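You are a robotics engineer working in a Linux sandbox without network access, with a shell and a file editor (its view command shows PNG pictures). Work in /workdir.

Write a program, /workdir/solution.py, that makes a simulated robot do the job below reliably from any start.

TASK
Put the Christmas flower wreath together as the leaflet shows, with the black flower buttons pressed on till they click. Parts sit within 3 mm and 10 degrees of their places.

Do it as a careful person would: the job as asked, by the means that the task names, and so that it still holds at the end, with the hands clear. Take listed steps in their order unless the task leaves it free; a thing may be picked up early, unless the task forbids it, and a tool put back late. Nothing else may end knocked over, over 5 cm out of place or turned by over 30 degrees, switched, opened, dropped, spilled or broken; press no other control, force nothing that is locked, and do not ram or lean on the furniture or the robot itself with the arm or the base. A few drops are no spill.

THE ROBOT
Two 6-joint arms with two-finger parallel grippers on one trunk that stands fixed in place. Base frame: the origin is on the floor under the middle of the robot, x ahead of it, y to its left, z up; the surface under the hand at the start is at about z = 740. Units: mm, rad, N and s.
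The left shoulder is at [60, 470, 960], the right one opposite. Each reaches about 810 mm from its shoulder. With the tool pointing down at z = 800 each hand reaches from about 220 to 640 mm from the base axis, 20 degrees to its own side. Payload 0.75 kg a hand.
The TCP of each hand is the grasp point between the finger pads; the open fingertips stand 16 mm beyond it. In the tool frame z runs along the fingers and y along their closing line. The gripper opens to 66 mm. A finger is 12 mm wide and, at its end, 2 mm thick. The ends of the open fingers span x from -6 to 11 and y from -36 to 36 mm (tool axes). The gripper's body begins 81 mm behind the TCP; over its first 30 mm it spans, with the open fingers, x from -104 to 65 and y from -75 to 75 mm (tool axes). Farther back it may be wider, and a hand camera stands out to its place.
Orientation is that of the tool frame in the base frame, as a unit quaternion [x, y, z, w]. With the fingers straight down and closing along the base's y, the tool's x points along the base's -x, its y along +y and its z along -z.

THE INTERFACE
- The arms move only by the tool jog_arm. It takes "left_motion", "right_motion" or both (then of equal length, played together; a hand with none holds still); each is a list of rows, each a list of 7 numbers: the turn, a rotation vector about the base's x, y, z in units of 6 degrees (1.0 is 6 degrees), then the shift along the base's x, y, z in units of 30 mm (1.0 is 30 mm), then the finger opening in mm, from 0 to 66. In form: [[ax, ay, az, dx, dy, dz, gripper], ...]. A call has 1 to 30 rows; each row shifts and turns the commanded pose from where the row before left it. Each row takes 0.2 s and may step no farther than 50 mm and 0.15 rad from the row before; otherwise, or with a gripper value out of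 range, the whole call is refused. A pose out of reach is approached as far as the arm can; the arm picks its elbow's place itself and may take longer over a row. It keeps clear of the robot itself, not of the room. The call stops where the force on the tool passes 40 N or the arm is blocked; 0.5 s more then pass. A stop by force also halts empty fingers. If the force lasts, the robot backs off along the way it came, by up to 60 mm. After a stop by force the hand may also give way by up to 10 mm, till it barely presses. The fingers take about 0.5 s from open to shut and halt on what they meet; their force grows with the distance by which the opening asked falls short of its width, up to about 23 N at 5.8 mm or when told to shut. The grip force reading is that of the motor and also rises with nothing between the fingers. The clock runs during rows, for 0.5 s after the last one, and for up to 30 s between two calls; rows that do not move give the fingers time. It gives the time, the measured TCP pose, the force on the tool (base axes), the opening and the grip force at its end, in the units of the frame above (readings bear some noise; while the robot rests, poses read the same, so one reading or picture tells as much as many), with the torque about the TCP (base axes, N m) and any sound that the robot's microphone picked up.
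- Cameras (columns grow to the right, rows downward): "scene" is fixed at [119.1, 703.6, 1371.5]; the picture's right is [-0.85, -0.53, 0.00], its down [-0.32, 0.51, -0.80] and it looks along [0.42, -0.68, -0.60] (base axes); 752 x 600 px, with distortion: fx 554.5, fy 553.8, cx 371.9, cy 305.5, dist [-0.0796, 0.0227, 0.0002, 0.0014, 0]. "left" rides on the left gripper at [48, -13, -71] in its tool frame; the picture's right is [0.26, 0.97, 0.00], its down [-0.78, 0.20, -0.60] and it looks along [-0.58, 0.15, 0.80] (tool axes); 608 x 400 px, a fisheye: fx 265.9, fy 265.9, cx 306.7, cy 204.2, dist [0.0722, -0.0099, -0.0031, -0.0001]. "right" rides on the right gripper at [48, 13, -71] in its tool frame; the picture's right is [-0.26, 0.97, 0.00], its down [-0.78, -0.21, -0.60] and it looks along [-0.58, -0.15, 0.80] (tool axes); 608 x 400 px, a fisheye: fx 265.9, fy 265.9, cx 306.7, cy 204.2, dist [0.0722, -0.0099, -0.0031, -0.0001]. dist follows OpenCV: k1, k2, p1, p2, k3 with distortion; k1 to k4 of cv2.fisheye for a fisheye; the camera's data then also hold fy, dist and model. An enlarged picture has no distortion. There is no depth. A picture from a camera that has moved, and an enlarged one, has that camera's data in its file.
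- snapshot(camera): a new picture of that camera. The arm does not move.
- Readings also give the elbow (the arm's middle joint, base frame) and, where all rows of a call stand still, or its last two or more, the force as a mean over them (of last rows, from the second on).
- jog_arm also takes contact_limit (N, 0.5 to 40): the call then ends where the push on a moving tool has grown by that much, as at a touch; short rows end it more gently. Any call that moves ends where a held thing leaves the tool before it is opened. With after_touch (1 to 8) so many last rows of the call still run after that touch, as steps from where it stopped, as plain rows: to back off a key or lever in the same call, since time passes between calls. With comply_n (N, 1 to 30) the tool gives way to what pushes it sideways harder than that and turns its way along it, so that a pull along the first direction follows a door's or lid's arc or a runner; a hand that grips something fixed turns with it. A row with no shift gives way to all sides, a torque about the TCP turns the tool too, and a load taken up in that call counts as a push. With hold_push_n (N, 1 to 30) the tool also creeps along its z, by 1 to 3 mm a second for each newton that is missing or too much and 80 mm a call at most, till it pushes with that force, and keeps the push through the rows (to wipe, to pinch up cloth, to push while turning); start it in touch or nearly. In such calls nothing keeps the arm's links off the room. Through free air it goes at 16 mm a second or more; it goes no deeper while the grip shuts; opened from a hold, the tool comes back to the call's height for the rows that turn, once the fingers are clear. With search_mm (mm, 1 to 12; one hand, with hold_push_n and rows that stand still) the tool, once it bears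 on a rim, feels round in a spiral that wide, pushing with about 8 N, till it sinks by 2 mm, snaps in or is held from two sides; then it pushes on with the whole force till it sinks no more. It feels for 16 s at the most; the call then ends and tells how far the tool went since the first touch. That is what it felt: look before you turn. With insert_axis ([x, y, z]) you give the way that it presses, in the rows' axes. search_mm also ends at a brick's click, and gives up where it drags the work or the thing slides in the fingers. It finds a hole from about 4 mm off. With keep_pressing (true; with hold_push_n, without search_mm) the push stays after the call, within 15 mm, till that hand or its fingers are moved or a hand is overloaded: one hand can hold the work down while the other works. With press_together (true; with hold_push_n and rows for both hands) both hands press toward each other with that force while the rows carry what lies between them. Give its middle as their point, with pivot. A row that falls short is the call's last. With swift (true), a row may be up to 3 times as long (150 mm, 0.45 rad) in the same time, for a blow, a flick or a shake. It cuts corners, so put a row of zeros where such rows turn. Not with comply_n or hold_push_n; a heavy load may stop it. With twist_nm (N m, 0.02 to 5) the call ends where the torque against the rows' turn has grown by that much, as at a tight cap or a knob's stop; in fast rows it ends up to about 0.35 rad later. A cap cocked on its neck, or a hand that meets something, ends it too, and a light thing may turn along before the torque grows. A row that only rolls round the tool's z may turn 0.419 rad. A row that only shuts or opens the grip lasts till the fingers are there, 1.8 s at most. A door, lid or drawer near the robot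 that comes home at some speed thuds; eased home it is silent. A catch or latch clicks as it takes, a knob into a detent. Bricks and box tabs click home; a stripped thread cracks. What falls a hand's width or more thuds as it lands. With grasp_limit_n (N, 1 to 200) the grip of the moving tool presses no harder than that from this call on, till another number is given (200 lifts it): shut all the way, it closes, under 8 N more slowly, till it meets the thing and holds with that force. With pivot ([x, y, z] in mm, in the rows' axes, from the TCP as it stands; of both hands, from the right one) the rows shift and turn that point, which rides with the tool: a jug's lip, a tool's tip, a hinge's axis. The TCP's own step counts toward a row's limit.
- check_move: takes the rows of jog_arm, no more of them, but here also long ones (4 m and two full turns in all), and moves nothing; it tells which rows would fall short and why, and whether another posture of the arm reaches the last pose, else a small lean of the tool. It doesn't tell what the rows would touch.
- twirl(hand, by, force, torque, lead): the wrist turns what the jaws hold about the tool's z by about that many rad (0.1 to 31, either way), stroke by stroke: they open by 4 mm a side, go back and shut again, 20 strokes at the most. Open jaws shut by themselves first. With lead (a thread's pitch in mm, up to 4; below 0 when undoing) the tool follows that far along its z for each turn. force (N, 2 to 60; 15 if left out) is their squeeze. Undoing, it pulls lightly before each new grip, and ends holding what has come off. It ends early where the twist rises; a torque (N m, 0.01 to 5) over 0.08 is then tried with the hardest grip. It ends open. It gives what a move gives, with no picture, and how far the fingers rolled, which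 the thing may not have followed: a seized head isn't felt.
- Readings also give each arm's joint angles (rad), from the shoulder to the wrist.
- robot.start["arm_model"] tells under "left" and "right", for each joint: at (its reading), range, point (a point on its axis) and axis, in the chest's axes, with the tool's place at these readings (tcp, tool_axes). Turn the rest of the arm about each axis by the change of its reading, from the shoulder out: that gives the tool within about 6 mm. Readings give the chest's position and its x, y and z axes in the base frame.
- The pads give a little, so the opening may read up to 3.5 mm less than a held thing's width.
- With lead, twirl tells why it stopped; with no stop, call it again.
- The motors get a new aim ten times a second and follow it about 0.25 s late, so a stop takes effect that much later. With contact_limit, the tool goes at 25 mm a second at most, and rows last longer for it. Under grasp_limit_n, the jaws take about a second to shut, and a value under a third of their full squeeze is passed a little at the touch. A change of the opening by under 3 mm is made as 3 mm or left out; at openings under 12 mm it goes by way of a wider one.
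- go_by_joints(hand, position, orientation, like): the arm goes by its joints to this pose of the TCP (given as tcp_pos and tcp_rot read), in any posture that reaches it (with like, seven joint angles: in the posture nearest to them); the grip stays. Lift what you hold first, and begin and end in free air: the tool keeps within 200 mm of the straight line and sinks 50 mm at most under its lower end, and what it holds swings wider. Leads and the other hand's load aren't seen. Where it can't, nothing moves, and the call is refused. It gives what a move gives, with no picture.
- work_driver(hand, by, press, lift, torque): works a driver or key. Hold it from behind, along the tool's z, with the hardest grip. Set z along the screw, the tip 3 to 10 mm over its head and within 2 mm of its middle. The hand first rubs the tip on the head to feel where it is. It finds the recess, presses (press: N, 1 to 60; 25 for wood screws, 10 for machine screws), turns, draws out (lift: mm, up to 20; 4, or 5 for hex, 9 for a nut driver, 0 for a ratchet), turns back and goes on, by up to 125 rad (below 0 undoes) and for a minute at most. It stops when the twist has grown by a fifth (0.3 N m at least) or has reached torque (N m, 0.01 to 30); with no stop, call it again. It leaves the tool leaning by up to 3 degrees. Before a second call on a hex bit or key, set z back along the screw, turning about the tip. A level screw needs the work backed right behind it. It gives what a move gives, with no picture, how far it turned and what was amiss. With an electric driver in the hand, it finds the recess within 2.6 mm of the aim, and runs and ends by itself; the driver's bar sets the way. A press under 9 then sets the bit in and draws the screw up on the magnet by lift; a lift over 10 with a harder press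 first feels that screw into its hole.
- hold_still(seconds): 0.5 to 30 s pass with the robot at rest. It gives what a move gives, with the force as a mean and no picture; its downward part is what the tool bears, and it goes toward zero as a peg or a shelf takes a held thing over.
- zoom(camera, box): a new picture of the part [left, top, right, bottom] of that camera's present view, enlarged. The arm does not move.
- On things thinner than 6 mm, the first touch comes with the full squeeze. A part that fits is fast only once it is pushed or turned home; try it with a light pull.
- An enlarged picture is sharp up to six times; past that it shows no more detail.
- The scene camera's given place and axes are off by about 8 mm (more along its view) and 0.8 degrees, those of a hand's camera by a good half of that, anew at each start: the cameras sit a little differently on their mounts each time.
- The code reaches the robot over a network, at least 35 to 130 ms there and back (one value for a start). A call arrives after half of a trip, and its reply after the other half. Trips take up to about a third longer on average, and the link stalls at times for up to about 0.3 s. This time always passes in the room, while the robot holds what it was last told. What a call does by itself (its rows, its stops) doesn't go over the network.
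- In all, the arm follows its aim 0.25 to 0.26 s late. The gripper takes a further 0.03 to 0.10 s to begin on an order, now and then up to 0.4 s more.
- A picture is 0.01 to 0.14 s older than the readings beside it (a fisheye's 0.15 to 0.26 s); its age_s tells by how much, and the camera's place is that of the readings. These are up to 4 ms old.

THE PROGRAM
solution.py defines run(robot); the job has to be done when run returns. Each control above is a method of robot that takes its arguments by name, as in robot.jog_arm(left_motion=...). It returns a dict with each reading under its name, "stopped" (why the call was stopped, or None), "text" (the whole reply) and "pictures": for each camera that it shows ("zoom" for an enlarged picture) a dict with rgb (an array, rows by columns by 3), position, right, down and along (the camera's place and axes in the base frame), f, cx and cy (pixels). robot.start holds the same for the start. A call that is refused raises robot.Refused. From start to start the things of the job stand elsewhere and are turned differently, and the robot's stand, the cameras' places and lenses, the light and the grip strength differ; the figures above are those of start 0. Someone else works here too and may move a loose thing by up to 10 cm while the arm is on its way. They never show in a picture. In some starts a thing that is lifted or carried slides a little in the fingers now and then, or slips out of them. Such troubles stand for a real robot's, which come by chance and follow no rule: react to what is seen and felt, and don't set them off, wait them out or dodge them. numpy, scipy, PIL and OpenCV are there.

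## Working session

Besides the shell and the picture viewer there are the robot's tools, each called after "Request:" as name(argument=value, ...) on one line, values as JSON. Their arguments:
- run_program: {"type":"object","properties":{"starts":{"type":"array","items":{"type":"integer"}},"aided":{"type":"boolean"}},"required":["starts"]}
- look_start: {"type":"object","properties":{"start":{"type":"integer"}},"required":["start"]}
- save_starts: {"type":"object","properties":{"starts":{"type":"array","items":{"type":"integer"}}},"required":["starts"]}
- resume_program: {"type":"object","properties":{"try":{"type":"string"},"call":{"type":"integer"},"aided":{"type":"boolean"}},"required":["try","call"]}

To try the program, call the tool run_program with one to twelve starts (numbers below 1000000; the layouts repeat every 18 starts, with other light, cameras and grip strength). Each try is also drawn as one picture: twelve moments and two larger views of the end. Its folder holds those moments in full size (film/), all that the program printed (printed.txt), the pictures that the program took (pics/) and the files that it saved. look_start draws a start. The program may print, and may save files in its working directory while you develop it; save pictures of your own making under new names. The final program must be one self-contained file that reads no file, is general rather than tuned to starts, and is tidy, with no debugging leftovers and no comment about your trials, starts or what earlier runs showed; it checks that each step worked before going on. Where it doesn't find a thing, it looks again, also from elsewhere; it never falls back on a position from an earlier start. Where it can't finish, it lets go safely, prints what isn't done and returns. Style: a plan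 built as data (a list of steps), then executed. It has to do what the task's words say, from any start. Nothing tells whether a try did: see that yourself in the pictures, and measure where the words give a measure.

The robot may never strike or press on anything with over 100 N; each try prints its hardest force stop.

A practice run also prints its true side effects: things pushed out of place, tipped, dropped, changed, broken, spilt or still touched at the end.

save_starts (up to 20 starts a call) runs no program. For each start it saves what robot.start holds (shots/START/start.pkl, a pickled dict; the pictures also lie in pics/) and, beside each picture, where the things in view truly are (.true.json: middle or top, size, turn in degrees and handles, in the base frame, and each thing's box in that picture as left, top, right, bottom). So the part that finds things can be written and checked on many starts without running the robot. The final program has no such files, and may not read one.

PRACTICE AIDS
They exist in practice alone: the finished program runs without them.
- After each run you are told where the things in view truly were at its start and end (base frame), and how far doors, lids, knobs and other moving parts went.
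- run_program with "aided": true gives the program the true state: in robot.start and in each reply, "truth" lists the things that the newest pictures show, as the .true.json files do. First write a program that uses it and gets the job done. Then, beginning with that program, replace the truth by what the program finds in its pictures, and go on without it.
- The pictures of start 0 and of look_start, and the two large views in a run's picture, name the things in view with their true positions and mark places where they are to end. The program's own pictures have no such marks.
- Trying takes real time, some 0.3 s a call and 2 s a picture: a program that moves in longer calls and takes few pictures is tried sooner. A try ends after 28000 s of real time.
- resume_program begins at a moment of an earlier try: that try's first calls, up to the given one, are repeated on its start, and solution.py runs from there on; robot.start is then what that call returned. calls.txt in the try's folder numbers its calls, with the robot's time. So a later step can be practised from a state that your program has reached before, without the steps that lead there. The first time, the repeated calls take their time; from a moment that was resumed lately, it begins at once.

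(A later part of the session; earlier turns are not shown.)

```bash
cd /workdir && cat src/50_arm.py src/60_slide.py
```

```text
# ---------------------------------------------------------------- the arms

TIPS = frame(np.diag([-1.0, 1.0, -1.0]), (4.5, 0, 16))      # the hand's frame in the tool's
WRIST = np.array([4.5, 0, 216.0])                           # the wrist's middle in the hand's frame
FINE_REACH, FULL_REACH, ARM_LENGTH = 576.0, 588.0, 606.0    # from the shoulder to the wrist
ROLL_LIMIT = radians(155)
OPEN, SHUT = 66.0, 0.0
RUN_UP = np.array([0, 0, 28, 0.03, 0.010, 0])              # outward, sideways, up, and the turns about these


class Level:
    """Learns, over the postures of an arm, how far the hand's read tilt and height are off."""

    def __init__(self):
        self.postures, self.errors, self.noise = np.zeros((0, 12)), np.zeros((0, 3)), np.zeros(0)
        self.weights = self.errors

    @staticmethod
    def posture(T):
        return np.r_[T[:3, 3] / 250, T[:3, :2].ravel() / 3, T[:3, 2] / 0.7]

    def likeness(self, postures):
        distance = ((postures[:, None] - self.postures) ** 2).sum(2)
        return 0.06 ** 2 + 0.015 ** 2 * np.exp(-distance / 2) + 0.004 ** 2 * np.exp(-distance * 8)

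    def learn(self, T, error, noise):
        self.postures = np.r_[self.postures[-199:], [self.posture(T)]]
        self.errors, self.noise = np.r_[self.errors[-199:], [error]], np.r_[self.noise[-199:], noise]
        self.weights = np.linalg.solve(self.likeness(self.postures) + np.diag(self.noise ** 2), self.errors)

    def error(self, T):
        return self.likeness(self.posture(T)[None])[0] @ self.weights


class Arm:
    """One arm with its camera. Poses are those of the hand's frame, with the level set right."""

    JOINTS = [0, 1, 3, 4, 5, 6]

    def __init__(self, robot, side):
        self.robot, self.side = robot, side
        start = robot.start
        model = start["arm_model"][side]
        chest = frame(np.transpose(start["chest axes"]), start["chest position"])
        axes = np.array(model["axis"])[self.JOINTS] @ chest[:3, :3].T
        self.axes = axes / norm(axes, axis=1)[:, None]
        self.pivots = apply(chest, np.array(model["point"])[self.JOINTS])
        self.zero = np.array(model["at"])[self.JOINTS]
        tool = frame(Rotation.from_matrix(np.transpose(model["tool_axes"])).as_matrix(), model["tcp"])
        self.home = chest @ tool @ TIPS
        self.shoulder = np.r_[self.pivots[0, :2], self.pivots[1, 2]]
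        self.level, self.twist, self.sounds = Level(), 0.0, []
        self.take(start)
        self.aim, self.aim_known = self.reading, False
        self.sides, self.miss = np.zeros(6), np.zeros(6)
        self.opening = OPEN
        self.lens = self.mount = None

    def take(self, reply):
        self.reply = reply
        turn = Rotation.from_quat(reply[self.side + "_tcp_rot"]).as_matrix()
        self.reading = frame(turn, reply[self.side + "_tcp_pos"]) @ TIPS
        self.joints = self.solve(self.reading, np.array(reply[self.side + "_joint angles"])[self.JOINTS])
        self.gap = reply[self.side + "_finger_gap"]
        self.sounds += re.findall("snap|click|pop", str(reply.get("heard")))
        if reply.get("heard"): note('HEARD',reply["heard"])  #DEV

    # Kinematics

    def forward(self, joints):
        """The hand's pose and its change with each joint."""
        T, axes, pivots = np.eye(4), [], []
        for axis, pivot, angle in zip(self.axes, self.pivots, joints - self.zero):
            axes.append(T[:3, :3] @ axis)
            pivots.append(apply(T, pivot))
            R = rot(axis * angle)
            T = T @ frame(R, pivot - R @ pivot)
        T = T @ self.home
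        return T, np.c_[np.cross(axes, T[:3, 3] - pivots), axes].T

    def solve(self, goal, joints):
        for _ in range(30):
            T, J = self.forward(joints)
            step = np.linalg.lstsq(J, offset(goal, T), rcond=1e-7)[0]
            joints = joints + step / max(1, abs(step).max() / 0.3)
            if abs(step).max() < 1e-4:
                break
        return joints

    def bearing(self, place):
        return np.arctan2(place[..., 1] - self.shoulder[1], place[..., 0] - self.shoulder[0])

    def roll(self, T):
        return wrap(heading(T) - self.bearing(T[:3, 3]))

    def stretch(self, T):
        return norm(apply(self.as_read(T), WRIST) - self.shoulder)

    def bend(self, T):
        """How far the hand is bent down from the line of the forearm."""
        wrist = apply(T, WRIST) - self.shoulder
        radius = norm(wrist[:2])
        forearm = np.arctan2(wrist[2], radius) - np.arccos(min(norm(wrist) / ARM_LENGTH, 1))
        return forearm - np.arctan2(-T[2, 2], -T[:2, 2] @ wrist[:2] / radius)

    def reaches(self, T, limit=FULL_REACH):
        return (230 < self.stretch(T) < limit and 0.25 < self.bend(T) < 2.1
                and abs(self.roll(T)) < ROLL_LIMIT - 1.5 * norm(lean(T)))

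    def correction(self, reading):
        tilt_x, tilt_y, height = self.level.error(reading)
        tilt = rot(UP * self.bearing(reading[:3, 3])) @ (tilt_x, tilt_y, 0)
        return np.r_[UP * height, rotvec(rot(UP * self.twist) @ rot(tilt))]

    def as_read(self, T):
        return moved(T, -self.correction(moved(T, -self.correction(T))))

    @property
    def pose(self):
        return moved(self.reading, self.correction(self.reading))

    # Moving

    def sweep(self, start, goal, pace):
        """Poses from start to goal, in steps of pace mm, swinging about the shoulder."""
        def polar(T):
            return np.r_[norm(T[:2, 3] - self.shoulder[:2]), self.bearing(T[:3, 3]), T[2, 3],
                         self.roll(T), lean(T)]
        a, b = polar(start), polar(goal)
        turn = norm(np.r_[b[1] - a[1] + b[3] - a[3], b[4:] - a[4:]])
        count = int(max(norm(goal[:3, 3] - start[:3, 3]) / pace, turn / min(0.12, pace / 100))) + 1
        return [frame(rot(p[4:]) @ rot(UP * (p[1] + p[3])), np.r_[self.shoulder[:2] + p[0] * unit(p[1]), p[2]])
                for p in np.linspace(a, b, count + 1)[1:]]

    def lead(self, joints):
        """How far each joint's aim has to lie beyond the joint, against its sag and friction."""
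        sag = np.array([-1, max(-15.5 - 24 * joints[1], -29), -6, 0, 0, 0])
        friction = np.array([2.8, 14.7 + 9.5 * joints[1], 6.5, 2.7, 3.3, 3])
        return (sag + self.sides * friction) / 1000

    def jog(self, aims, rest=0, **options):
        """Sends aims, then rest still rows. Tells whether they all ran."""
        rows = []
        for aim in aims:
            step = offset(aim @ inv(TIPS), self.aim @ inv(TIPS))
            parts = int(max(norm(step[:3]) / 48, norm(step[3:]) / 0.145)) + 1
            rows += [np.r_[step[3:] / radians(6), step[:3] / 30] / parts] * parts
            self.aim = aim
        rows = [[*map(float, row), float(self.opening)] for row in rows + [np.zeros(6)] * rest]
        for first in range(0, len(rows), 30):
            self.take(self.robot.jog_arm(**{self.side + "_motion": rows[first:first + 30]}, **options))
            if self.reply["stopped"] or any("out of reach" in key for key in self.reply):
                self.lose_aim()
                return False
        return True

    def lose_aim(self):
        self.sides, self.aim_known = np.zeros(6), False
        self.aim = self.forward(self.joints + self.lead(self.joints))[0]

    def regain_aim(self):
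        """In free air: gives the arm an absolute aim, where a stop has shifted the old one."""
        if self.aim_known:
            return
        self.sides, self.miss = np.zeros(6), np.zeros(6)
        aim = self.forward(self.joints + self.lead(self.joints))[0]
        tool = aim @ inv(TIPS)
        try:
            self.take(self.robot.go_by_joints(
                hand=self.side, position=tool[:3, 3].tolist(), like=list(self.reply[self.side + "_joint angles"]),
                orientation=Rotation.from_matrix(tool[:3, :3]).as_quat().tolist()))
            self.aim, self.aim_known = aim, not self.reply["stopped"]
        except self.robot.Refused:
            self.lose_aim()

    def trace(self, readings):
        """Drives the hand through read poses, one a row, leading each joint the way it turns."""
        aims, last = [], self.joints
        for T in readings:
            joints = self.solve(T, last)
            self.sides = np.where(abs(joints - last) > 3e-4, np.sign(joints - last), self.sides)
            aims.append(self.forward(joints + self.lead(joints))[0])
            last = joints
        return self.jog(aims, rest=1)

    def move(self, *goals, pace=25):
        stops = [self.reading, *map(self.as_read, goals)]
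        return self.trace([T for a, b in zip(stops, stops[1:]) for T in self.sweep(a, b, pace)])

    def land(self, goal, tolerance, point=(0, 0, 0)):
        """Comes straight down on a pose until a point of the hand is within the tolerance.

        The joints stick and jump on small corrections, so each try is a new, eased descent in
        which the hand also rights itself and all joints keep sliding.
        """
        at = pose(*point)
        wanted = self.as_read(goal) @ at
        radial = np.kron(np.eye(2), rot(UP * self.bearing(wanted[:3, 3])))
        for _ in range(5):
            aim = moved(wanted, -radial @ self.miss)
            descent = [moved(aim, radial @ RUN_UP * k) @ inv(at) for k in (1, 1, 0.72, 0.46, 0.25, 0.1, 0.02, 0)]
            if not self.trace(self.sweep(self.reading, descent[0], 20) + descent[1:]):
                raise Trouble("the hand was stopped on its way down")
            error = offset(self.reading @ at, wanted)
            self.miss += 0.4 * radial.T @ error
            note('land',(radial.T@error)*[1,1,1,1e3,1e3,1e3],self.miss*[1,1,1,1e3,1e3,1e3])  #DEV
            if norm(error[:2]) < tolerance and abs(error[2]) < 0.5 + tolerance and norm(error[3:]) < 0.025:
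                return

    def push(self, depth):
        """Lowers the aim, which presses on what the hand bears on. Gives the force read upward."""
        self.jog([raised(self.aim, -depth)], rest=1)
        return self.reply[self.side + "_wrist_force"][2]

    def grip(self, opening):
        self.opening = opening
        self.jog([], rest=3)

    # Looking

    def look(self, at=None, radius=None):
        """A new picture: the whole view, or that around a point enlarged."""
        if at is None:
            picture = self.robot.snapshot(camera=self.side)["pictures"][self.side]
        else:
            self.lens.T = self.pose @ self.mount
            half = np.clip(self.lens.f * radius / norm(at - self.lens.T[:3, 3]), 35, 170)
            size = np.array(self.lens.mask.shape[::-1])
            middle = np.clip(self.lens.project(np.asarray(at)), half, size - half)
            box = np.r_[middle - half, middle + half].tolist()
            picture = self.robot.zoom(camera=self.side, box=box)["pictures"]["zoom"]
        return View(picture, self.pose @ self.mount).without(finger_bodies(self.gap), self.pose)

    def calibrate(self):
        """Finds where the camera sits on the hand, from the open fingers in its picture."""
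        self.grip(OPEN)
        picture = self.robot.snapshot(camera=self.side)["pictures"][self.side]
        axes = Rotation.from_matrix(np.c_[picture["right"], picture["down"], picture["along"]])
        self.lens = View(picture, inv(self.reading) @ frame(axes.as_matrix(), picture["position"]))
        fits = [fit(lambda eye: finger_edges(self.gap, eye), pose(x, y), [self.lens], (4, 3, 2) + FINE,
                    (8, 8, 8, 0.008, 0.008, 0.008)) for x in (-6, 0, 6) for y in (-4, 4)]
        best = max(fits, key=lambda f: f.quality)
        self.mount = inv(best.T) @ self.lens.T
        return best.quality

    def learn_level(self, found, height, views=()):
        """Learns from a thing that lies level at a known height; gives its pose anew."""
        before, tilt = self.pose, -lean(found.T)
        level = moved(before, np.r_[0, 0, 0, tilt]) @ inv(before) @ found.T
        error = self.level.error(self.reading) + np.r_[
            (rot(-UP * (self.bearing(before[:3, 3]) + self.twist)) @ tilt)[:2], height - level[2, 3]]
        self.level.learn(self.reading, error, 0.002 + max(found.doubt[3:5]))
        change = self.pose @ inv(before)
        for view in views:
            view.T = change @ view.T
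        return change @ found.T

    def learn_twist(self, sightings):
        """Learns how far the read heading is off, from (hand, ring) places of a ring at rest."""
        hands, rings = (np.array(sightings) @ (1, 1j)).T
        arms, scatter = rings - hands - np.mean(rings - hands), rings - rings.mean()
        twist = -(scatter * arms.conj()).imag.sum() / ((abs(arms) ** 2).sum() + 50 ** 2)
        note('twist',np.degrees(self.twist),np.degrees(twist),abs(scatter + 1j * twist * arms))  #DEV
        if abs(scatter + 1j * twist * arms).max() < 8:
            self.twist += twist

    def vantage(self, place, distance):
        """A hand pose from which the camera looks at a place as steeply as the arm allows."""
        yaw = self.bearing(place)
        for slant in radians(np.arange(0, 60, 5)):
            T = pose(yaw=yaw, pitch=radians(17) - slant)
            eye = place + distance * np.r_[-np.sin(slant) * unit(yaw), np.cos(slant)]
            T[:3, 3] = eye - T[:3, :3] @ (-43.5, 0, 87)
            if self.stretch(T) < FINE_REACH:
                return T
        return self.vantage(place - np.r_[40 * unit(yaw), 0], distance)


def hand_points(opening):
    """Points on the fingers, the camera and the underside of the gripper's body."""
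    fingers = [finger_point(opening, side, far, outer, height) for side in (1, -1) for far in (0, 1)
               for outer in (0, 1) for height in (0, 6, 14, 25, 40, 55, 70)]
    knuckles = [(-23, side * (opening / 2 + y), 58) for side in (1, -1) for y in (7, 17, 28)]
    camera = [(x, y, 74) for x in (-66, -50, -34) for y in range(-32, 33, 16)]
    body = [(x, y, 95) for x in range(-60, 109, 21) for y in range(-75, 76, 25)]
    return np.vstack([fingers, knuckles, camera, body])


def clearance(points, posts):
    """The least distance from points to upright cylinders (x, y, radius, top)."""
    posts = np.reshape(posts, (-1, 4))
    beside = norm(points[:, None, :2] - posts[:, :2], axis=2) - posts[:, 2]
    return np.maximum(beside, points[:, 2:] - posts[:, 3]).min(initial=100)


# ---------------------------------------------------------------- planning slides of the ring

BAND_GRIPS = [pose(yaw=radians(at + peg)) @ pose(RING_MIDDLE, 0, -9, side * pi / 2)
              for peg in range(0, 360, 90) for at in (25, 65) for side in (1, -1)]
BOW_CORNERS = np.array([(146, -29), (146, 0), (146, 29), (130, -29), (130, 29)]) @ (1, 1j)


def flat(T):
    return complex(T[0, 3], T[1, 3])


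class Floor:
    """A map of the bare table around a place. Places on it are complex numbers."""

    STEP, HALF = 2.0, 360

    def __init__(self, centre):
        self.points = grid(centre, self.HALF, TABLE + 2, self.STEP)
        self.places = self.points[..., :2] @ (1, 1j)
        self.seen, self.edges = np.zeros(self.places.shape, bool), np.zeros(self.places.shape, bool)
        self.distance = None

    def add(self, view):
        seen, edges = clutter(view, self.points)
        self.seen |= seen
        self.edges |= edges

    def close(self, trusted=False):
        """Ends the survey: what was not seen counts as taken, unless it is trusted or a thin gap."""
        labels, _ = ndimage.label(self.edges, np.ones((3, 3)))
        solid = self.edges & (np.bincount(labels.ravel()) > 10)[labels]
        unseen = ndimage.binary_opening(~(self.seen | trusted), iterations=4, border_value=1)
        self.distance = ndimage.distance_transform_edt(np.pad(~(solid | unseen), 1))[1:-1, 1:-1] * self.STEP

    def room(self, places):
        index = (places - self.places[0, 0]) / self.STEP
        return self.distance[tuple(np.clip(np.round(part).astype(int), 0, len(self.places) - 1)
                                   for part in (index.imag, index.real))]

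    def room_for_ring(self, centres, yaws):
        bow = centres[..., None] + np.exp(1j * yaws)[..., None] * BOW_CORNERS
        return np.minimum(self.room(centres) - RING_OUTER, self.room(bow).min(-1))


def plan_slide(floor, wreath, arms, seats, reach):
    """The best next straight slide of the ring to bring seats within reach of the first arm.

    Gives the arm, its grip on the band and the ring's new pose as seen from the old one,
    or None where no slide helps.
    """
    centre, yaw = flat(wreath.T), heading(wreath.T)
    ticks, turns = np.arange(-27, 28) * 8.0, np.arange(-12, 12) * pi / 12
    x, y, turn = np.meshgrid(ticks, ticks, turns, indexing="ij")
    shift, here = x + 1j * y, (27, 27, 12)
    room = floor.room_for_ring(centre + shift, yaw + turn)
    margin = min(7, room[here] - 1)
    free, toll = room >= margin, 0.5 + 0.06 * np.maximum(16 - room, 0)

    places = (centre + shift)[..., None] + np.exp(1j * (yaw + turn))[..., None] * [flat(s) for s in seats]
    beyond = abs(places - complex(*arms[0].shoulder[:2])) - reach
    count = (beyond < 0).sum(-1)
    worth = 16 * count + np.clip(-beyond, 0, 25).sum(-1) / 10 + 0.15 * np.minimum(room, 25)
    cost = np.where(free & (count > 0), -worth, np.inf)
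    for _ in range(70):
        nearby = np.min([np.roll(cost, way, axis) for axis in range(3) for way in (1, -1)], 0)
        cost = np.where(free, np.minimum(cost, nearby + toll), np.inf)

    enough = -worth[here] - 8 if count[here] else cost[here]
    better = (cost < min(enough, cost[here])) & (abs(turn) < radians(125))
    effort = cost + 0.02 * abs(shift) + 0.8 * abs(turn) - 2 * (cost == -worth)
    shift, turn, effort = shift[better], turn[better], effort[better]
    along = np.linspace(0, 1, 13)
    centres, yaws = centre + shift[:, None] * along, yaw + turn[:, None] * along
    room = floor.room_for_ring(centres, yaws)
    effort = np.where(room.min(1) >= margin - 1, effort + 0.2 * np.maximum(16 - room[:, -1], 0), np.inf)

    best, least = None, np.inf
    for arm, grip in ((arm, grip) for arm in arms for grip in BAND_GRIPS):
        if not len(effort) or clearance(apply(grip, hand_points(OPEN)), wreath.posts()) < 1:
            continue
        outward = np.exp(1j * yaws) * flat(grip)
        hand = centres + outward - complex(*arm.shoulder[:2])
        roll = wrap(yaws + heading(grip) - np.angle(hand))
        finger = floor.room(centres + outward * (1 + 37 / RING_MIDDLE))[:, [0, -1]]
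        possible = ((abs(hand) < FULL_REACH - 12) & (abs(roll) < ROLL_LIMIT - 0.1)).all(1) & (finger > 4).all(1)
        total = np.where(possible, effort + 4 * (arm is not arms[0]) + abs(hand).max(1) / 60, np.inf)
        k = total.argmin()
        if total[k] < least:
            local = shift[k] * np.exp(-1j * yaw)
            best, least = (arm, grip, (local.real, local.imag, turn[k])), total[k]
    note('plan',cost[here],count[here],margin,len(effort),least,best and best[0].side,np.array(best[2] if best else 0))  #DEV
    return best
```

```bash
cd /workdir && sed -n 1,330p src/70_job.py
```

```text
# ---------------------------------------------------------------- the job

@dataclass(frozen=True, eq=False)
class Step:
    kind: Kind
    seat: np.ndarray        # the part's pose on the ring
    entry: float            # height of the peg or cup that it goes over
    colour: str = None


def on_pegs(kind, height, turn=0.0, colours=(None,) * 4):
    return [Step(kind, pose(yaw=k * pi / 2) @ pose(RING_MIDDLE, 0, height, turn), PEG_HEIGHT, colour)
            for k, colour in enumerate(colours)]


def on_cups(kind, height):
    return [Step(kind, pose(yaw=(k + 0.5) * pi / 2) @ pose(RING_MIDDLE, 0, height), CUP_HEIGHT) for k in range(4)]


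# The leaflet's stages in their order; pegs count anticlockwise from the bow.
PLAN = [
    on_pegs(LEAF, 0, radians(50)),
    on_pegs(FLOWER, 8, colours=("pink", "orange", "teal", "yellow")),
    on_pegs(BUTTON, 16),
    on_cups(COLLAR, 0),
    on_cups(CANDLE, 0),
]
SIDE = {LEAF: "left", FLOWER: "left", BUTTON: "left", COLLAR: "right", CANDLE: "right"}
LOOKOUTS = {
    "left": [(430, 380), (570, 300), (540, 120), (340, 200), (520, 520), (330, 520), (680, 200), (680, 430)],
    "right": [(400, -270), (520, -230), (470, -400), (340, -120), (560, -80), (320, -420)],
}
PATIENCE = 3
RING_LOOKOUTS = [(460, 20), (350, 100), (540, 100), (520, -100), (350, -80)]


class Bench:
    """Both arms, the wreath and the loose parts as last seen."""

    def __init__(self, robot):
        self.robot = robot
        self.arms = {side: Arm(robot, side) for side in ("left", "right")}
        self.arm = None
        self.wreath, self.parts = Wreath(), []
        self.held = None        # the part in the hand, with its pose in the hand's frame
        self.leaflets = {}      # as each arm sees it
        self.stands = []        # where parts have been taken from their boards
        self.rubble = []        # low things around the part that is being picked

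    # Getting about

    def obstacles(self, but=None):
        posts = [post for part in self.parts if part is not but for post in part.kind.posts(part.T)]
        if self.arm in self.leaflets:
            posts += self.leaflets[self.arm].posts()
        return posts + ([] if self.wreath.T is None else self.wreath.posts(self.wreath.T))

    def travel(self, goal):
        """Goes to a pose by way of the lowest height that clears everything."""
        arm, start = self.arm, self.arm.pose
        points = hand_points(arm.opening)
        if self.held:
            points = np.vstack([points] + [apply(self.held.T, body[::5]) for body in self.held.kind.bodies()])
        posts = [post for post in self.obstacles() if post[3] > TABLE + 60]
        hang = -min(apply(T, points)[:, 2].min() - T[2, 3] for T in (start, goal))
        for height in TABLE + hang + np.array([55, 80, 100, 125, 160]):
            a, b = (raised(T, max(height - T[2, 3], 0)) for T in (start, goal))
            if min(clearance(apply(T, points), posts) for T in arm.sweep(a, b, 20)) > 18:
                break
        if not arm.aim_known:
            arm.move(a)
            arm.regain_aim()
        if not arm.move(a, b, goal):
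            raise Trouble("the arm was stopped on its way")

    def park(self):
        self.travel(pose(300, self.arm.shoulder[1], 985))

    def use(self, arm):
        if self.arm not in (None, arm):
            self.park()
        self.arm = arm

    def view_of(self, place, distance=340):
        goal = self.arm.vantage(np.r_[place[:2], TABLE], distance)
        self.travel(goal)
        return self.arm.look()

    def prepare(self):
        for arm in self.arms.values():
            self.use(arm)
            for y in (arm.shoulder[1], 0.6 * arm.shoulder[1], 0.3 * arm.shoulder[1]):
                self.travel(pose(330, y, 985))
                if arm.calibrate() > 0.7:
                    break
            else:
                raise Trouble(f"the {arm.side} camera does not show the fingers")
        for side in ("right", "left"):
            self.use(self.arms[side])
            self.find_ring()
            self.leaflets[self.arm] = Leaflet([self.view_of(self.wreath.T[:2, 3] + (90, y)) for y in (-60, 60)])
            for place in LOOKOUTS[side][:2]:
                self.take_stock(self.view_of(place), place, [k for k in SIDE if SIDE[k] == side])

    # The ring

    def note_ring(self, found, view):
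        self.wreath.T = self.arm.learn_level(found, RING_TOP, [view])

    def find_ring(self):
        """Finds the ring from high up; the first time, also its bow."""
        known = self.wreath.T is not None
        places = [self.wreath.T[:2, 3], *RING_LOOKOUTS] if known else RING_LOOKOUTS
        for place in places:
            view = self.view_of(place)
            found = self.wreath.search(view, place, 200)
            if not found:
                continue
            turn = bow_turn(view, found.T)
            if known or turn is not None:
                found.T = found.T @ (np.eye(4) if turn is None else turn)
                self.note_ring(found, view)
                return view
        raise Trouble("the ring is not to be seen")

    def see_ring(self, view, doubt):
        """Follows the ring in a close view; tells how far it lay from where it was expected."""
        before = self.wreath.T
        if self.held:
            view = view.without(self.held.kind.bodies(), self.arm.pose @ self.held.T)
        found = self.wreath.track(view, doubt)
        if not found and doubt < 2:
            found = self.wreath.track(view, 6)
        if found:
            self.note_ring(found, view)
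        else:
            self.find_ring()
        return apart(before, self.wreath.T) if found else np.inf

    def survey_floor(self):
        """Maps the bare table around the ring from several sides."""
        views, sightings = [], []
        centre = self.wreath.T[:2, 3]
        for distance, angle in ((130, 2 * pi / 3), (200, 0.3), (130, -2 * pi / 3), (60, pi)):
            view = self.view_of(centre - distance * unit(self.arm.bearing(centre) + angle), 360)
            found = self.wreath.search(view, centre, 120)
            if found:
                self.note_ring(found, view)
                views.append((view, self.wreath.T))
                sightings.append((self.arm.pose[:2, 3], self.wreath.T[:2, 3]))
        if len(views) < 2:
            raise Trouble("the table around the ring is not to be seen")
        before = self.arm.pose
        self.arm.learn_twist(sightings)
        ring = self.wreath.T = self.arm.pose @ inv(before) @ self.wreath.T
        level = pose(*ring[:2, 3], RING_TOP, heading(ring))
        floor = Floor(ring[:2, 3])
        for view, seen_at in views:
            view.T = level @ inv(seen_at) @ view.T
            floor.add(view.without(self.wreath.bodies(), level))
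        bow = apply(level, (130, 0, 0))[:2] @ (1, 1j)
        floor.close((abs(floor.places - flat(ring)) < RING_OUTER + 22) | (abs(floor.places - bow) < 50))
        dev_floor(floor,level)  #DEV
        return floor

    def slide_ring(self, grip, slide):
        """Takes the band between the fingers and slides the ring over the table."""
        arm, wreath = self.arm, self.wreath
        arm.opening = OPEN
        self.travel(raised(wreath.T @ grip, 55))
        if self.see_ring(arm.look(), 8) > 20 or not arm.reaches(wreath.T @ grip):
            raise Trouble("the ring has been moved")
        arm.land(wreath.T @ grip, 2)
        arm.grip(SHUT)
        note('band gap',arm.gap)  #DEV
        if abs(arm.gap - (RING_OUTER - RING_INNER - 1.5)) > 3.5:
            raise Trouble("the fingers missed the ring")
        start, (x, y, turn) = upright(wreath.T), slide
        pieces = int(max(np.hypot(x, y) / 70, abs(turn) / radians(25))) + 1
        lag = np.zeros(6)
        for piece in range(pieces + 1):
            hold = inv(upright(wreath.T)) @ arm.pose
            marks = [start @ pose(k * x, k * y, 0.5, k * turn)
                     for k in np.minimum((piece + np.array([0.33, 0.67, 1])) / pieces, 1)]
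            path = [moved(mark @ hold, lag) for mark in marks]
            if not all(map(arm.reaches, path)) or abs(wrap(heading(hold) - heading(grip))) > radians(18):
                break
            arm.move(*path, pace=12)
            wreath.T = arm.pose @ inv(hold)
            note('slid',ps(wreath.T),ps(marks[-1])[[0,1,5]],arm.gap)  #DEV
            found = wreath.track(arm.look(), 8)
            if not found:
                break
            wreath.T = found.T
            lag[:2] = np.clip(lag[:2] + 0.7 * offset(marks[-1], wreath.T)[:2], -6, 6)
            if piece == pieces - 1 and apart(marks[-1], wreath.T) < 3:
                break
        self.let_go(OPEN, 55)
        self.see_ring(arm.look(), 8)

    def in_reach(self, steps, arm, spare=0):
        """The steps whose seats the arm reaches, the nearest first."""
        def distance(step):
            return norm((self.wreath.T @ step.seat)[:2, 3] - arm.shoulder[:2])
        return sorted((s for s in steps if distance(s) < seat_reach(s.kind) + spare), key=distance)

    def bring_ring(self, steps, arm):
        """Slides and turns the ring until the arm reaches as many of the seats as it can."""
        self.use(arm)
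        floor = self.survey_floor()
        arms = [arm] + [other for other in self.arms.values() if other is not arm]
        for _ in range(6):
            plan = plan_slide(floor, self.wreath, arms, [s.seat for s in steps], seat_reach(steps[0].kind))
            if plan is None:
                break
            mover, grip, slide = plan
            if mover is not arm:
                self.use(mover)
                self.find_ring()
            self.slide_ring(grip, slide)
            if mover is not arm:
                self.use(arm)
                self.find_ring()

    # Loose parts

    def take_stock(self, view, place, kinds, half=260):
        leaflet = self.leaflets[self.arm]
        view = view.without(leaflet.bodies(), leaflet.T)
        for kind in kinds:
            for part in find_parts(view, kind, place, half, kind.rests[0], 30 if kind is BUTTON else 8):
                if not self.is_on_wreath(part, view):
                    self.parts = [p for p in self.parts if p.kind is not kind or apart(p.T, part.T) > 22] + [part]

    def is_on_wreath(self, part, view):
        """Whether what was seen is a mounted part, or a cup that looks like a button."""
        kind, eye = part.kind, view.T[:3, 3]
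        steps = self.wreath.done + on_cups(CANDLE, 0) if kind is BUTTON else [
            step for step in self.wreath.done if step.kind is kind]
        sight = (kind.middle(part.T) - eye) / norm(kind.middle(part.T) - eye)
        return any(norm(np.cross(kind.middle(self.wreath.T @ step.seat) - eye, sight)) < 20 for step in steps)

    def source(self, step):
        """A loose part for a step; the arm looks about where none is known."""
        def known():
            return [p for p in self.parts if p.kind is step.kind and p.colour == step.colour]
        side = SIDE[step.kind]
        for place in LOOKOUTS[side]:
            if known():
                break
            self.use(self.arms[side])
            self.take_stock(self.view_of(place), place, [step.kind])
        if not known():
            raise Trouble(f"no loose {step.kind.name} is to be seen")
        return min(known(), key=lambda p: norm(p.T[:2, 3] - self.arms[side].shoulder[:2]))

    def best_pose(self, poses, opening, but=None):
        """Of several hand poses, one that is in reach, clear of things and easy on the wrist."""
        arm, points, now = self.arm, hand_points(opening), self.arm.pose
        posts = np.array(self.obstacles(but) + (self.rubble if but else []))

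        def cost(T):
            room = clearance(apply(T, points), posts[norm(posts[:, :2] - T[:2, 3], axis=1) < 220])
            effort = abs(arm.roll(T)) + 6 * norm(lean(T)) + 2 * norm(offset(T, now)[3:]) * (apart(T, now) < 60)
            strain = max(0, arm.stretch(T) - 545) / 12 + 8 * max(0, 0.6 - arm.bend(T))
            return 2 * max(0, 6 - room) + 100 * (room < -1) + effort + strain
        costs = [(cost(T), k) for k, T in enumerate(poses) if arm.reaches(T, FULL_REACH - 4)]
        note('pose cost',min(costs,default=(999.,))[0],len(costs))  #DEV
        return poses[min(costs)[1]] if costs and min(costs)[0] < 100 else None

    def choose_grip(self, part):
        """A hand pose on a part, and by how much to pitch it if it has to be set down anew first."""
        for grips, pitch in grip_choices(part):
            hand = self.best_pose(grips, opening_for(part.kind), part)
            if hand is not None:
                return hand, pitch
        self.parts.remove(part)
        raise Trouble(f"the {part.kind.name} is out of reach")

    def close_view(self, kind, T):
        return self.arm.look(kind.middle(T), 20) if kind is BUTTON else self.arm.look()

    def see_part(self, part, half):
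        """Finds a part anew near its last place, and what lies around it."""
        arm, kind, view = self.arm, part.kind, self.arm.look()
        place = kind.middle(part.T)
        for z in (place[2] - kind.height / 2, *kind.rests):
            near = [p for p in find_parts(view, kind, place, half, z, 3)
                    if p.colour == part.colour and not self.is_on_wreath(p, view)]
            if near:
                break
        else:
            self.parts.remove(part)
            raise Trouble(f"the {kind.name} is not where it was")
        T = min(near, key=lambda p: norm(p.T[:2, 3] - place[:2])).T
        found = button_pose(self.close_view(kind, T), kind.middle(T)) if kind is BUTTON else refit(kind, T, [view], 6)
        note('see',ps(found.T),found.quality,found.doubt)  #DEV
        if found.quality < kind.least:
            self.parts.remove(part)
            raise Trouble(f"what looked like a {kind.name} is none")
        if kind.symmetry and abs(found.T[2, 3] - kind.rests[0]) < 7 and norm(lean(found.T)) < 0.06:
            found.T = arm.learn_level(found, kind.rests[0], [view])
        part.T = settled(found.T)
        if kind is BUTTON:
            points = grid(kind.middle(part.T), 36, kind.middle(part.T)[2] - 4, 0.8)
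            edges = clutter(view.without([BUTTON_BODY * 1.15], part.T), points)[1]
            self.rubble = [(x, y, 0, z + 5) for x, y, z in points[edges][::5]]

    def see_held(self, view, lifted=True):
        """Measures how the held part sits in the hand, where it may have slid or turned."""
        arm, held, kind = self.arm, self.held, self.held.kind
        if kind is BUTTON:
            view = self.close_view(BUTTON, arm.pose @ held.T)
        found = refit(kind, arm.pose @ held.T, [view], 2, lifted)
        if found.quality < 0.6:
            slides = [pose(x, 0, z, pitch=pitch) for x, z in ((0, 0), (0, -6), (5, -3), (-5, -3))
                      for pitch in (0, -0.25, 0.25)]
            slid = max((refit(kind, arm.pose @ slide @ held.T, [view], 5, lifted, 0.1) for slide in slides),
                       key=lambda f: f.quality)
            note('slid?',found.quality,slid.quality)  #DEV
            found = slid if slid.quality > found.quality + 0.08 else found
        note('held',ps(inv(arm.pose)@found.T),found.quality,'gap',arm.gap)  #DEV
        if found.quality < kind.least or arm.gap < 5:
            raise Trouble(f"the {kind.name} is not in the hand")
        held.T = inv(arm.pose) @ found.T

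    def pick(self, part):
        """Picks a part up. Gives None if it is held ready to mount, else the pitch to set it down with."""
        arm, kind = self.arm, part.kind
```

```bash
cd /workdir && sed -n '331,$p' src/70_job.py
```

```text
        arm.opening, self.rubble = OPEN, []
        hand, pitch = self.choose_grip(part)

        def hover():
            rise = kind.middle(part.T)[2] + kind.height / 2 + kind.hover - hand[2, 3]
            back = hand @ pose(z=rise / hand[2, 2])
            return back if arm.reaches(back) else raised(hand, rise)

        for _ in range(3):
            self.travel(hover())
            self.see_part(part, 25)
            hand, pitch = self.choose_grip(part)
            if apart(hover(), arm.pose) < 14 and norm(offset(hand, arm.pose)[3:]) < 0.4:
                break
        grip, arm.opening = inv(part.T) @ hand, opening_for(kind)
        for _ in range(3):
            arm.land(part.T @ grip, 1.2)
            found = refit(kind, part.T, [self.close_view(kind, part.T)], 3)
            error = offset(found.T @ grip, arm.pose)
            note('at grip',error[:3],np.degrees(error[3:]),found.quality)  #DEV
            if found.quality < kind.least * 0.9:
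                raise Trouble(f"the {kind.name} is not between the fingers")
            part.T = settled(found.T)
            if norm(error[:2]) < 2 and abs(error[2]) < 1.5:
                break
        arm.grip(SHUT)
        note('gap',arm.gap)  #DEV
        if not -4.5 < arm.gap - kind.width < 2:
            raise Trouble(f"the fingers missed the {kind.name}")
        self.parts.remove(part)
        self.taken_from = part.T
        if kind.symmetry and part.T[2, 3] > kind.rests[0] - 3:
            self.stands.append(part.T[:2, 3])
        self.held = Part(kind, inv(arm.pose) @ part.T, part.colour)
        arm.move(raised(arm.pose, 20), raised(arm.pose, 35), pace=8)
        return pitch

    def let_go(self, opening, rise):
        self.arm.grip(opening)
        self.held = None
        self.arm.move(raised(self.arm.pose, rise), pace=12)

    def free_spot(self):
        """A bare place on the board, between the stands that this arm has emptied."""
        shoulder = self.arm.shoulder[:2]
        stands = [s for s in self.stands if s[1] * shoulder[1] > 0]
        middle = np.mean(stands, 0)
        floor = Floor(middle)
        for place in (middle, middle - 60 * unit(self.arm.bearing(middle))):
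            floor.add(self.view_of(place, 280).without([BUTTON_BODY], self.arm.pose @ self.held.T))
        floor.close()
        spots = np.array([a + k * (b - a) for a in stands for b in stands for k in (0.2, 0.35, 0.5)])
        worth = np.minimum(floor.room(spots @ (1, 1j)), 26) - abs(norm(spots - shoulder, axis=1) - 370) / 20
        note('spot',spots[worth.argmax()],worth.max())  #DEV
        return spots[worth.argmax()]

    def set_down(self, spot, pitch):
        """Puts the held button on the board, pitched so that it tips over the way it should."""
        arm, held = self.arm, self.held
        took = self.taken_from @ inv(held.T)
        tilt = pose(pitch=np.arctan2(-took[2, 0], took[2, 2]) + pitch)
        middle, body = held.kind.middle(tilt @ held.T), apply(tilt @ held.T, BUTTON_BODY)
        shift = pose(-middle[0], -middle[1], BOARD + 1 - body[:, 2].min())
        hands = [pose(*spot) @ turn @ shift @ tilt for turn in held.kind.turns()]
        hand = self.best_pose([T for T in hands if (T @ held.T)[:2, 2] @ unit(arm.bearing(spot)) > -0.2], OPEN / 2)
        if hand is None:
            raise Trouble("there is no room to set the button down")
        self.travel(raised(hand, 30))
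        arm.land(hand, 1.0)
        self.parts.append(Part(held.kind, pose(*spot, BOARD)))
        self.let_go(OPEN / 2, 40)

    def hand_at(self, step):
        """The hand's poses that put the held part on a seat."""
        return [self.wreath.T @ step.seat @ turn @ inv(self.held.T) for turn in step.kind.turns()]

    def place(self, step):
        arm, kind = self.arm, step.kind
        rise = step.entry - step.seat[2, 3]

        def goal():
            return min(self.hand_at(step), key=lambda T: abs(wrap(heading(T) - heading(hand))))

        def observe(doubt, lifted=True):
            view = arm.look()
            self.see_held(view, lifted)
            return self.see_ring(view, doubt)

        def misfit(lifted=True):
            observe(1, lifted)
            error = offset(arm.pose @ self.held.T, goal() @ self.held.T)
            note('misfit',rot(-UP*heading(arm.pose))@error[:3],np.degrees(error[3:]))  #DEV
            return error

        for _ in range(3):
            hand = self.best_pose(self.hand_at(step), kind.width + 8)
            if hand is None:
                raise Trouble("the seat is out of reach")
            self.travel(raised(hand, rise + 28))
            if observe(6) < 15:
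                break
        else:
            raise Trouble("the ring does not stay in sight")
        for _ in range(5):
            arm.sounds.clear()
            for _ in range(3):
                arm.land(raised(goal(), rise + (4 if kind is CANDLE else 2.5)), 0.6, self.held.T[:3, 3])
                error = misfit()
                if norm(error[:2]) < 0.8 and norm(error[3:]) < 0.04:
                    break
            arm.move(raised(arm.pose, -error[2] - 1.5), pace=4)
            height = misfit(False)[2]
            if kind is BUTTON and height < 5:
                if self.press():
                    break
                misfit()  #DEV
            elif height < (4 if kind is CANDLE else 1.2):
                break
            arm.move(raised(goal(), rise + 5), pace=8)
        else:
            raise Trouble(f"the {kind.name} does not go on")
        self.let_go(kind.width + 10, max(35, kind.height - kind.grips[0][2, 3] + 12))
        self.check(step)

    def press(self):
        """Presses down harder and harder until it clicks, then takes the push back."""
        arm, depth = self.arm, 0
        while depth < 60 and not arm.sounds:
            force = arm.push(2.5)
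            depth += 2.5
            note('push',depth,force,ps(arm.pose))  #DEV
            if force > 33 or arm.reply["stopped"]:
                break
        if not arm.reply["stopped"]:
            arm.push(-depth)
        return bool(arm.sounds) and arm.sounds[-1] != "pop"

    def check(self, step):
        """Counts a step as done if its part is seen to sit in its place."""
        kind, view = step.kind, self.arm.look()
        self.wreath.done.append(step)
        if self.see_ring(view, 1.5) == np.inf:
            self.travel(self.arm.vantage(apply(self.wreath.T, step.seat[:3, 3]), 190))
            view = self.arm.look()
            self.see_ring(view, 6)
        seat = self.wreath.T @ step.seat
        found = refit(kind, seat, [self.close_view(kind, seat) if kind is BUTTON else view], 3)
        error = offset(found.T, seat)
        note('CHECK',step.kind.name,ps(inv(seat)@found.T),found.quality)  #DEV
        if found.quality < kind.least or norm(error[:3]) > 2.8 or norm(error[3:]) > radians(8):
            self.wreath.done.remove(step)
            self.parts.append(Part(kind, seat, step.colour))
            raise Trouble(f"the {kind.name} does not sit in its place")

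    def advance(self, todo):
        """Mounts one of the parts that are still to go on."""
        arm = self.arms[SIDE[todo[0].kind]]
        if self.arm is not arm:
            self.use(arm)
            self.find_ring()
        if not self.in_reach(todo, arm, 12):
            self.bring_ring(todo, arm)
        if not self.in_reach(todo, arm, 12):
            raise Trouble("the ring cannot be brought within reach")
        step = self.in_reach(todo, arm, 12)[0]
        note('STEP',step.kind.name,step.colour,ps(step.seat))  #DEV
        for _ in range(5):
            part = self.source(step)
            pitch = self.pick(part)
            if pitch is None:
                return self.place(step)
            self.set_down(self.free_spot(), pitch)
        raise Trouble(f"the {step.kind.name} will not stand up")

    def put_back(self):
        arm, held = self.arm, self.held
        self.travel(raised(self.taken_from @ inv(held.T), 35))
        arm.land(raised(self.taken_from @ inv(held.T), 1), 1)
        self.parts.append(Part(held.kind, self.taken_from, held.colour))
        self.let_go(opening_for(held.kind), 35)

    def empty_hand(self):
        arm = self.arm
        if self.held and arm.gap > 5:
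            arm.move(raised(arm.pose, 40), pace=8)
            try:
                return self.put_back()
            except Trouble as trouble:
                note('TROUBLE in put_back',trouble)  #DEV
                if arm.gap > 5:
                    self.lower_until_touch()
        self.let_go(min(max(arm.opening, arm.gap + 14), OPEN), 40 * (arm.pose[2, 3] < TABLE + 120))

    def lower_until_touch(self):
        arm = self.arm
        bottom = min(apply(arm.pose @ self.held.T, body)[:, 2].min() for body in self.held.kind.bodies())
        arm.jog([raised(arm.aim, TABLE - bottom)], contact_limit=6)

    def withdraw(self):
        """Leaves both hands empty and clear of the work."""
        try:
            self.empty_hand()
            self.park()
        except (Trouble, self.robot.Refused) as trouble:
            print(f"The {self.arm.side} arm is not parked, because {trouble}.")

    def work_through(self, stage):
        troubles = 0
        while todo := [step for step in stage if step not in self.wreath.done]:
            try:
                self.advance(todo)
            except Trouble as trouble:
                note('TROUBLE',trouble)  #DEV
                troubles += 1
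                if troubles > PATIENCE:
                    raise
                self.empty_hand()
                self.find_ring()


def settled(T):
    """A pose as it is at rest on a level ground: standing, lying or on its head."""
    if abs(T[2, 2]) > 0.7:
        return upright(T) if T[2, 2] > 0 else pose(*T[:3, 3], pitch=pi)
    return pose(*T[:3, 3], np.arctan2(T[1, 2], T[0, 2]), pi / 2)


def grip_choices(part):
    """Sets of hand poses on a part, the best first, each with the pitch that the part then needs.

    A pitch of None means that the part can be mounted from that grip. A button that is far off
    is first brought near; one that lies, or stands on its head, is tipped up a quarter turn at a time.
    """
    kind, T = part.kind, part.T

    def standing(slants):
        return [T @ turn @ grip @ pose(pitch=-radians(slant))
                for turn in kind.turns() for grip in kind.grips for slant in slants]

    def tipped(yaws, pitches):
        return [pose(*apply(T, UP * 6), yaw, radians(pitch)) @ pose(z=-2.5) for yaw in yaws for pitch in pitches]

    if T[2, 2] > 0.7:
        yield standing(kind.slants), None
        if kind is BUTTON:
            yield standing((15, 30, 42)), 0.0
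        return
    head = np.arctan2(T[1, 2], T[0, 2])
    fore, back = ([head], [head + pi]) if T[2, 2] > -0.7 else [np.arange(24) * pi / 12] * 2
    for first, last in ((33, 30), (22, 36)):
        yield tipped(back, [-first]), radians(first + min(last, 33))
        yield tipped(fore, [min(first, 30)]), -radians(min(first, 30) + max(last, 35))
    yield tipped([*fore, *back], (0, -15, 15, -30, 30, -42)), 0.0


def seat_reach(kind):
    return 548 + WRIST[2] * np.sin(radians(kind.slants[0]))


def opening_for(kind):
    return min(kind.width + (12 if kind is BUTTON else 16), OPEN)


def run(robot):
    bench = Bench(robot)
    try:
        bench.prepare()
        for stage in PLAN:
            bench.work_through(stage)
    except (Trouble, robot.Refused) as trouble:
        print(f"Stopped, because {trouble}.")
    bench.withdraw()
    missing = [step for stage in PLAN for step in stage if step not in bench.wreath.done]
    for step in missing:
        print(f"Not mounted: {step.colour or 'a'} {step.kind.name}")
    if not missing:
        print("The wreath is complete.")
```

```bash
cd /workdir && ls; ls dev; cat dev/tail.py dev/rp.py dev/t5.py dev/pp.py dev/n.sh dev/build.sh dev/stage.sh dev/ed.py; ls runs 2>/dev/null | tail -20
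```

```text
__pycache__
dev
pics
runs
shots
solution.py
src
start0
ba.py
build.sh
e1.py
e2.py
e3.py
e4.py
e5.py
ed.py
fing.py
fitlib.py
kin.py
kp.py
n.sh
parts.py
plt.py
pp.py
ringm.py
rp.py
sheet.py
stage.sh
stands0.txt
t1.py
t10.py
t11.py
t2.py
t3.py
t4.py
t5.py
t6.py
t7.py
t8.py
t9.py
tail.py
v1.py
v10.py
v11.py
v12.py
v13.py
v2.py
v3.py
v4.py
v5.py
v6.py
v7.py
v8.py
v9.py
x1.py
x2.py
x3.py
x4.py
xlib.py
zz.py


# ================= development only
import pickle, time, traceback
class Recorder:
    def __init__(s, robot):
        s.r=robot; s.start=robot.start; s.Refused=robot.Refused; s.log=[]; s.n=0
        s.first=s.strip(robot.start)
    def strip(s, reply):
        r=dict(reply)
        if r.get('pictures'): r['pictures']={k:{a:b for a,b in p.items() if a!='rgb'} for k,p in r['pictures'].items()}
        return r
    def __getattr__(s, name):
        def call(**k):
            s.n+=1
            try: reply=getattr(s.r,name)(**k)
            except s.Refused as e:
                s.log.append((name,k,str(e))); note('REFUSED',name,e); raise
            s.log.append((name,k,s.strip(reply))); s.t=reply.get('time_s',s.__dict__.get('t',0))
            if reply.get('stopped') or any('out of reach' in a for a in reply): note('STOP',name,reply['stopped'],[a for a in reply if 'reach' in a])
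            return reply
        return call
REC=None; NOTES=[]
def note(*a):
    s=' '.join(np.array2string(x,precision=2,suppress_small=True,max_line_width=200) if isinstance(x,np.ndarray) else '%.2f'%x if isinstance(x,float) else str(x) for x in a)
    s='[%d %.0f] '%(REC.n,REC.__dict__.get('t',0))+s if REC else s
    NOTES.append(s)
    if ECHO: print(s)
ECHO=False
def ps(T): return np.r_[T[:3,3],np.degrees(np.r_[lean(T)[:2],heading(T)])]
_run=run
def run(robot):
    global REC
    REC=Recorder(robot); t0=time.process_time()
    try: _run(REC)
    except Exception:
        note(traceback.format_exc()); print(traceback.format_exc()[-600:])
    finally:
        note('cpu',time.process_time()-t0)
        if not ECHO:
            pickle.dump((REC.first,REC.log),open('log.pkl','wb')); open('notes.txt','w').write('\n'.join(NOTES)+'\n')
def dev_floor(floor,T):
    im=np.dstack([np.where(floor.seen,255,150)]*3).astype(np.uint8); im[floor.distance==0]=(0,0,200); im[floor.edges]=0
    cv2.circle(im,(180,180),61,(0,160,0)); cv2.imwrite(('/workdir/pics/' if ECHO else '')+'floor%03d.png'%REC.n,im[::-1])
"replay helpers"
import pickle,cv2,numpy as np,glob,sys,os
sys.path[:0]=['/workdir','/workdir/dev']
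class End(BaseException): pass
class Refused(Exception): pass
def load(d):
    first,log=pickle.load(open(f'/workdir/runs/{d}/log.pkl','rb')); return first,log
def pic(f,meta):
    p=dict(meta); p['rgb']=cv2.imread(f)[:,:,::-1].copy(); return p
class Replay:
    Refused=Refused
    def __init__(s,d,stop=None,base=0):
        s.d=d; s.start,s.log=load(d); s.i=0; s.stop=stop or len(s.log); s.k=0
        n=sum(len(r.get('pictures') or ()) for _,_,r in s.log if not isinstance(r,str))
        s.files=sorted(glob.glob(f'/workdir/runs/{d}/pics/*.png'),key=lambda f:int(os.path.basename(f).split('_')[0]))[-n:]
    def __getattr__(s,name):
        def call(**k):
            if s.i>=s.stop: raise End()
            n,kk,r=s.log[s.i]; s.i+=1
            if n!=name: print('DIVERGED at',s.i,n,name); raise End()
            if isinstance(r,str): raise Refused(r)
            r=dict(r)
            if r.get('pictures'): r['pictures']={c:pic(s.files[s.k],m) for c,m in r['pictures'].items()}; s.k+=1
            return r
        return call
def draw(S,v,model,T,im=None,k=1,col=(255,0,255)):
    if im is None: im=cv2.resize(v.rgb[:,:,::-1],None,fx=k,fy=k,interpolation=cv2.INTER_CUBIC)
    E=model(S.apply(S.inv(T),v.T[:3,3])); uv=v.project(S.apply(T,E[:,:3])); ok=(E[:,12]>0)&v.shows(uv)
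    for u in (uv[ok]+.5)*k-.5: cv2.circle(im,(int(u[0]*16),int(u[1]*16)),11,col,-1,cv2.LINE_AA,4)
    return im
import sys; sys.path.insert(0,'/workdir/dev')
from rp import *
np.set_printoptions(suppress=True,precision=2,linewidth=170)
import plt,solution as S
from solution import *
def state(d,upto,side='left',cal=None):
    "arm and views by call number (no level correction)"
    r=Replay(d); arms={s:Arm(r,s) for s in('left','right')}; V={}
    while r.i<min(len(r.log),upto):
        n,k,rep=r.log[r.i]
        if n in('snapshot','zoom'):
            a=arms[k['camera']]
            if a.lens is None: a.grip=lambda o:None; a.calibrate()
            else:
                p=getattr(r,n)()['pictures']; p=p.get('zoom') or p[k['camera']]
                V[r.i]=(a.pose,a.gap,View(p,a.pose@a.mount).without(finger_bodies(a.gap),a.pose))
        else:
            r.i+=1
            if not isinstance(rep,str):
                for a in arms.values(): a.take(rep)
    return arms,V
"pictures of a run by my call numbers: pp.py run n n n ... (crop: env C=x0,y0,x1,y1)"
import sys; sys.path.insert(0,'/workdir/dev')
from rp import *
import plt
def files(d):
    r=Replay(d); k=0; F={}
    for i,(n,kw,rep) in enumerate(r.log):
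        if not isinstance(rep,str) and rep.get('pictures'): F[i+1]=r.files[k]; k+=1
    return F
if __name__=='__main__':
    F=files(sys.argv[1]); ims=[]; c=[int(x) for x in os.environ.get('C','0,0,608,400').split(',')]; k=float(os.environ.get('K',1))
    for n in map(int,sys.argv[2:]):
        n=max(i for i in F if i<=n); im=cv2.imread(F[n]); im=im[c[1]:c[3],c[0]:c[2]] if im.shape[:2]==(400,608) else cv2.resize(im,(c[2]-c[0],c[3]-c[1]),interpolation=cv2.INTER_AREA)
        im=cv2.resize(im,None,fx=k,fy=k,interpolation=cv2.INTER_CUBIC); cv2.putText(im,str(n),(3,15),0,0.55,(255,0,255),2); ims.append(im)
    cv2.imwrite('/workdir/pics/a.png',plt.tile(ims,max(1,min(len(ims),int(1560//ims[0].shape[1])))))
#!/bin/bash
# n.sh run [extra pattern] : short notes
grep -E "STEP|TROUBLE|STOP|CHECK|HEARD|REFUSED|Error|cpu|plan|spot${2:+|$2}" /workdir/runs/$1*/notes.txt | cut -c1-170
#!/bin/bash
# build.sh [experiment]  -> solution.py with dev tail ; build.sh final -> clean
cd /workdir
if [ "$1" = final ]; then cat src/*.py | grep -v '#DEV' > solution.py; else cat src/*.py ${1:+dev/$1.py} dev/tail.py > solution.py; fi
python3 -m py_compile solution.py && wc -l solution.py
#!/bin/bash
# stage.sh a b : build with PLAN[a:b], earlier stages taken as done
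cd /workdir
cat > dev/x3.py <<EOF
_done=[s for st in PLAN[:$1] for s in st]; PLAN=PLAN[$1:$2]
def _init(self): self.T,self.done=None,list(_done)
Wreath.__init__=_init
$3
EOF
dev/build.sh x3
def path(p): return '/workdir/src/'+p+('' if p.endswith('.py') else '.py')
def sub(p,*pairs):
    p=path(p); s=open(p).read()
    for a,b in pairs:
        assert s.count(a)==1,(p,s.count(a),a)
        s=s.replace(a,b)
    open(p,'w').write(s)
def between(p,a,b,new):
    p=path(p); s=open(p).read(); i=s.index(a); j=s.index(b,i) if b else len(s); open(p,'w').write(s[:i]+new+s[j:])
016_start0
017_start0
018_start0
019_start0
020_start0
021_start15
021_start28
022_start15
023_start15
024_start15
025_start15
026_start0
027_start0
028_start0
029_start101
029_start102
029_start103
029_start104
029_start105
029_start106
```

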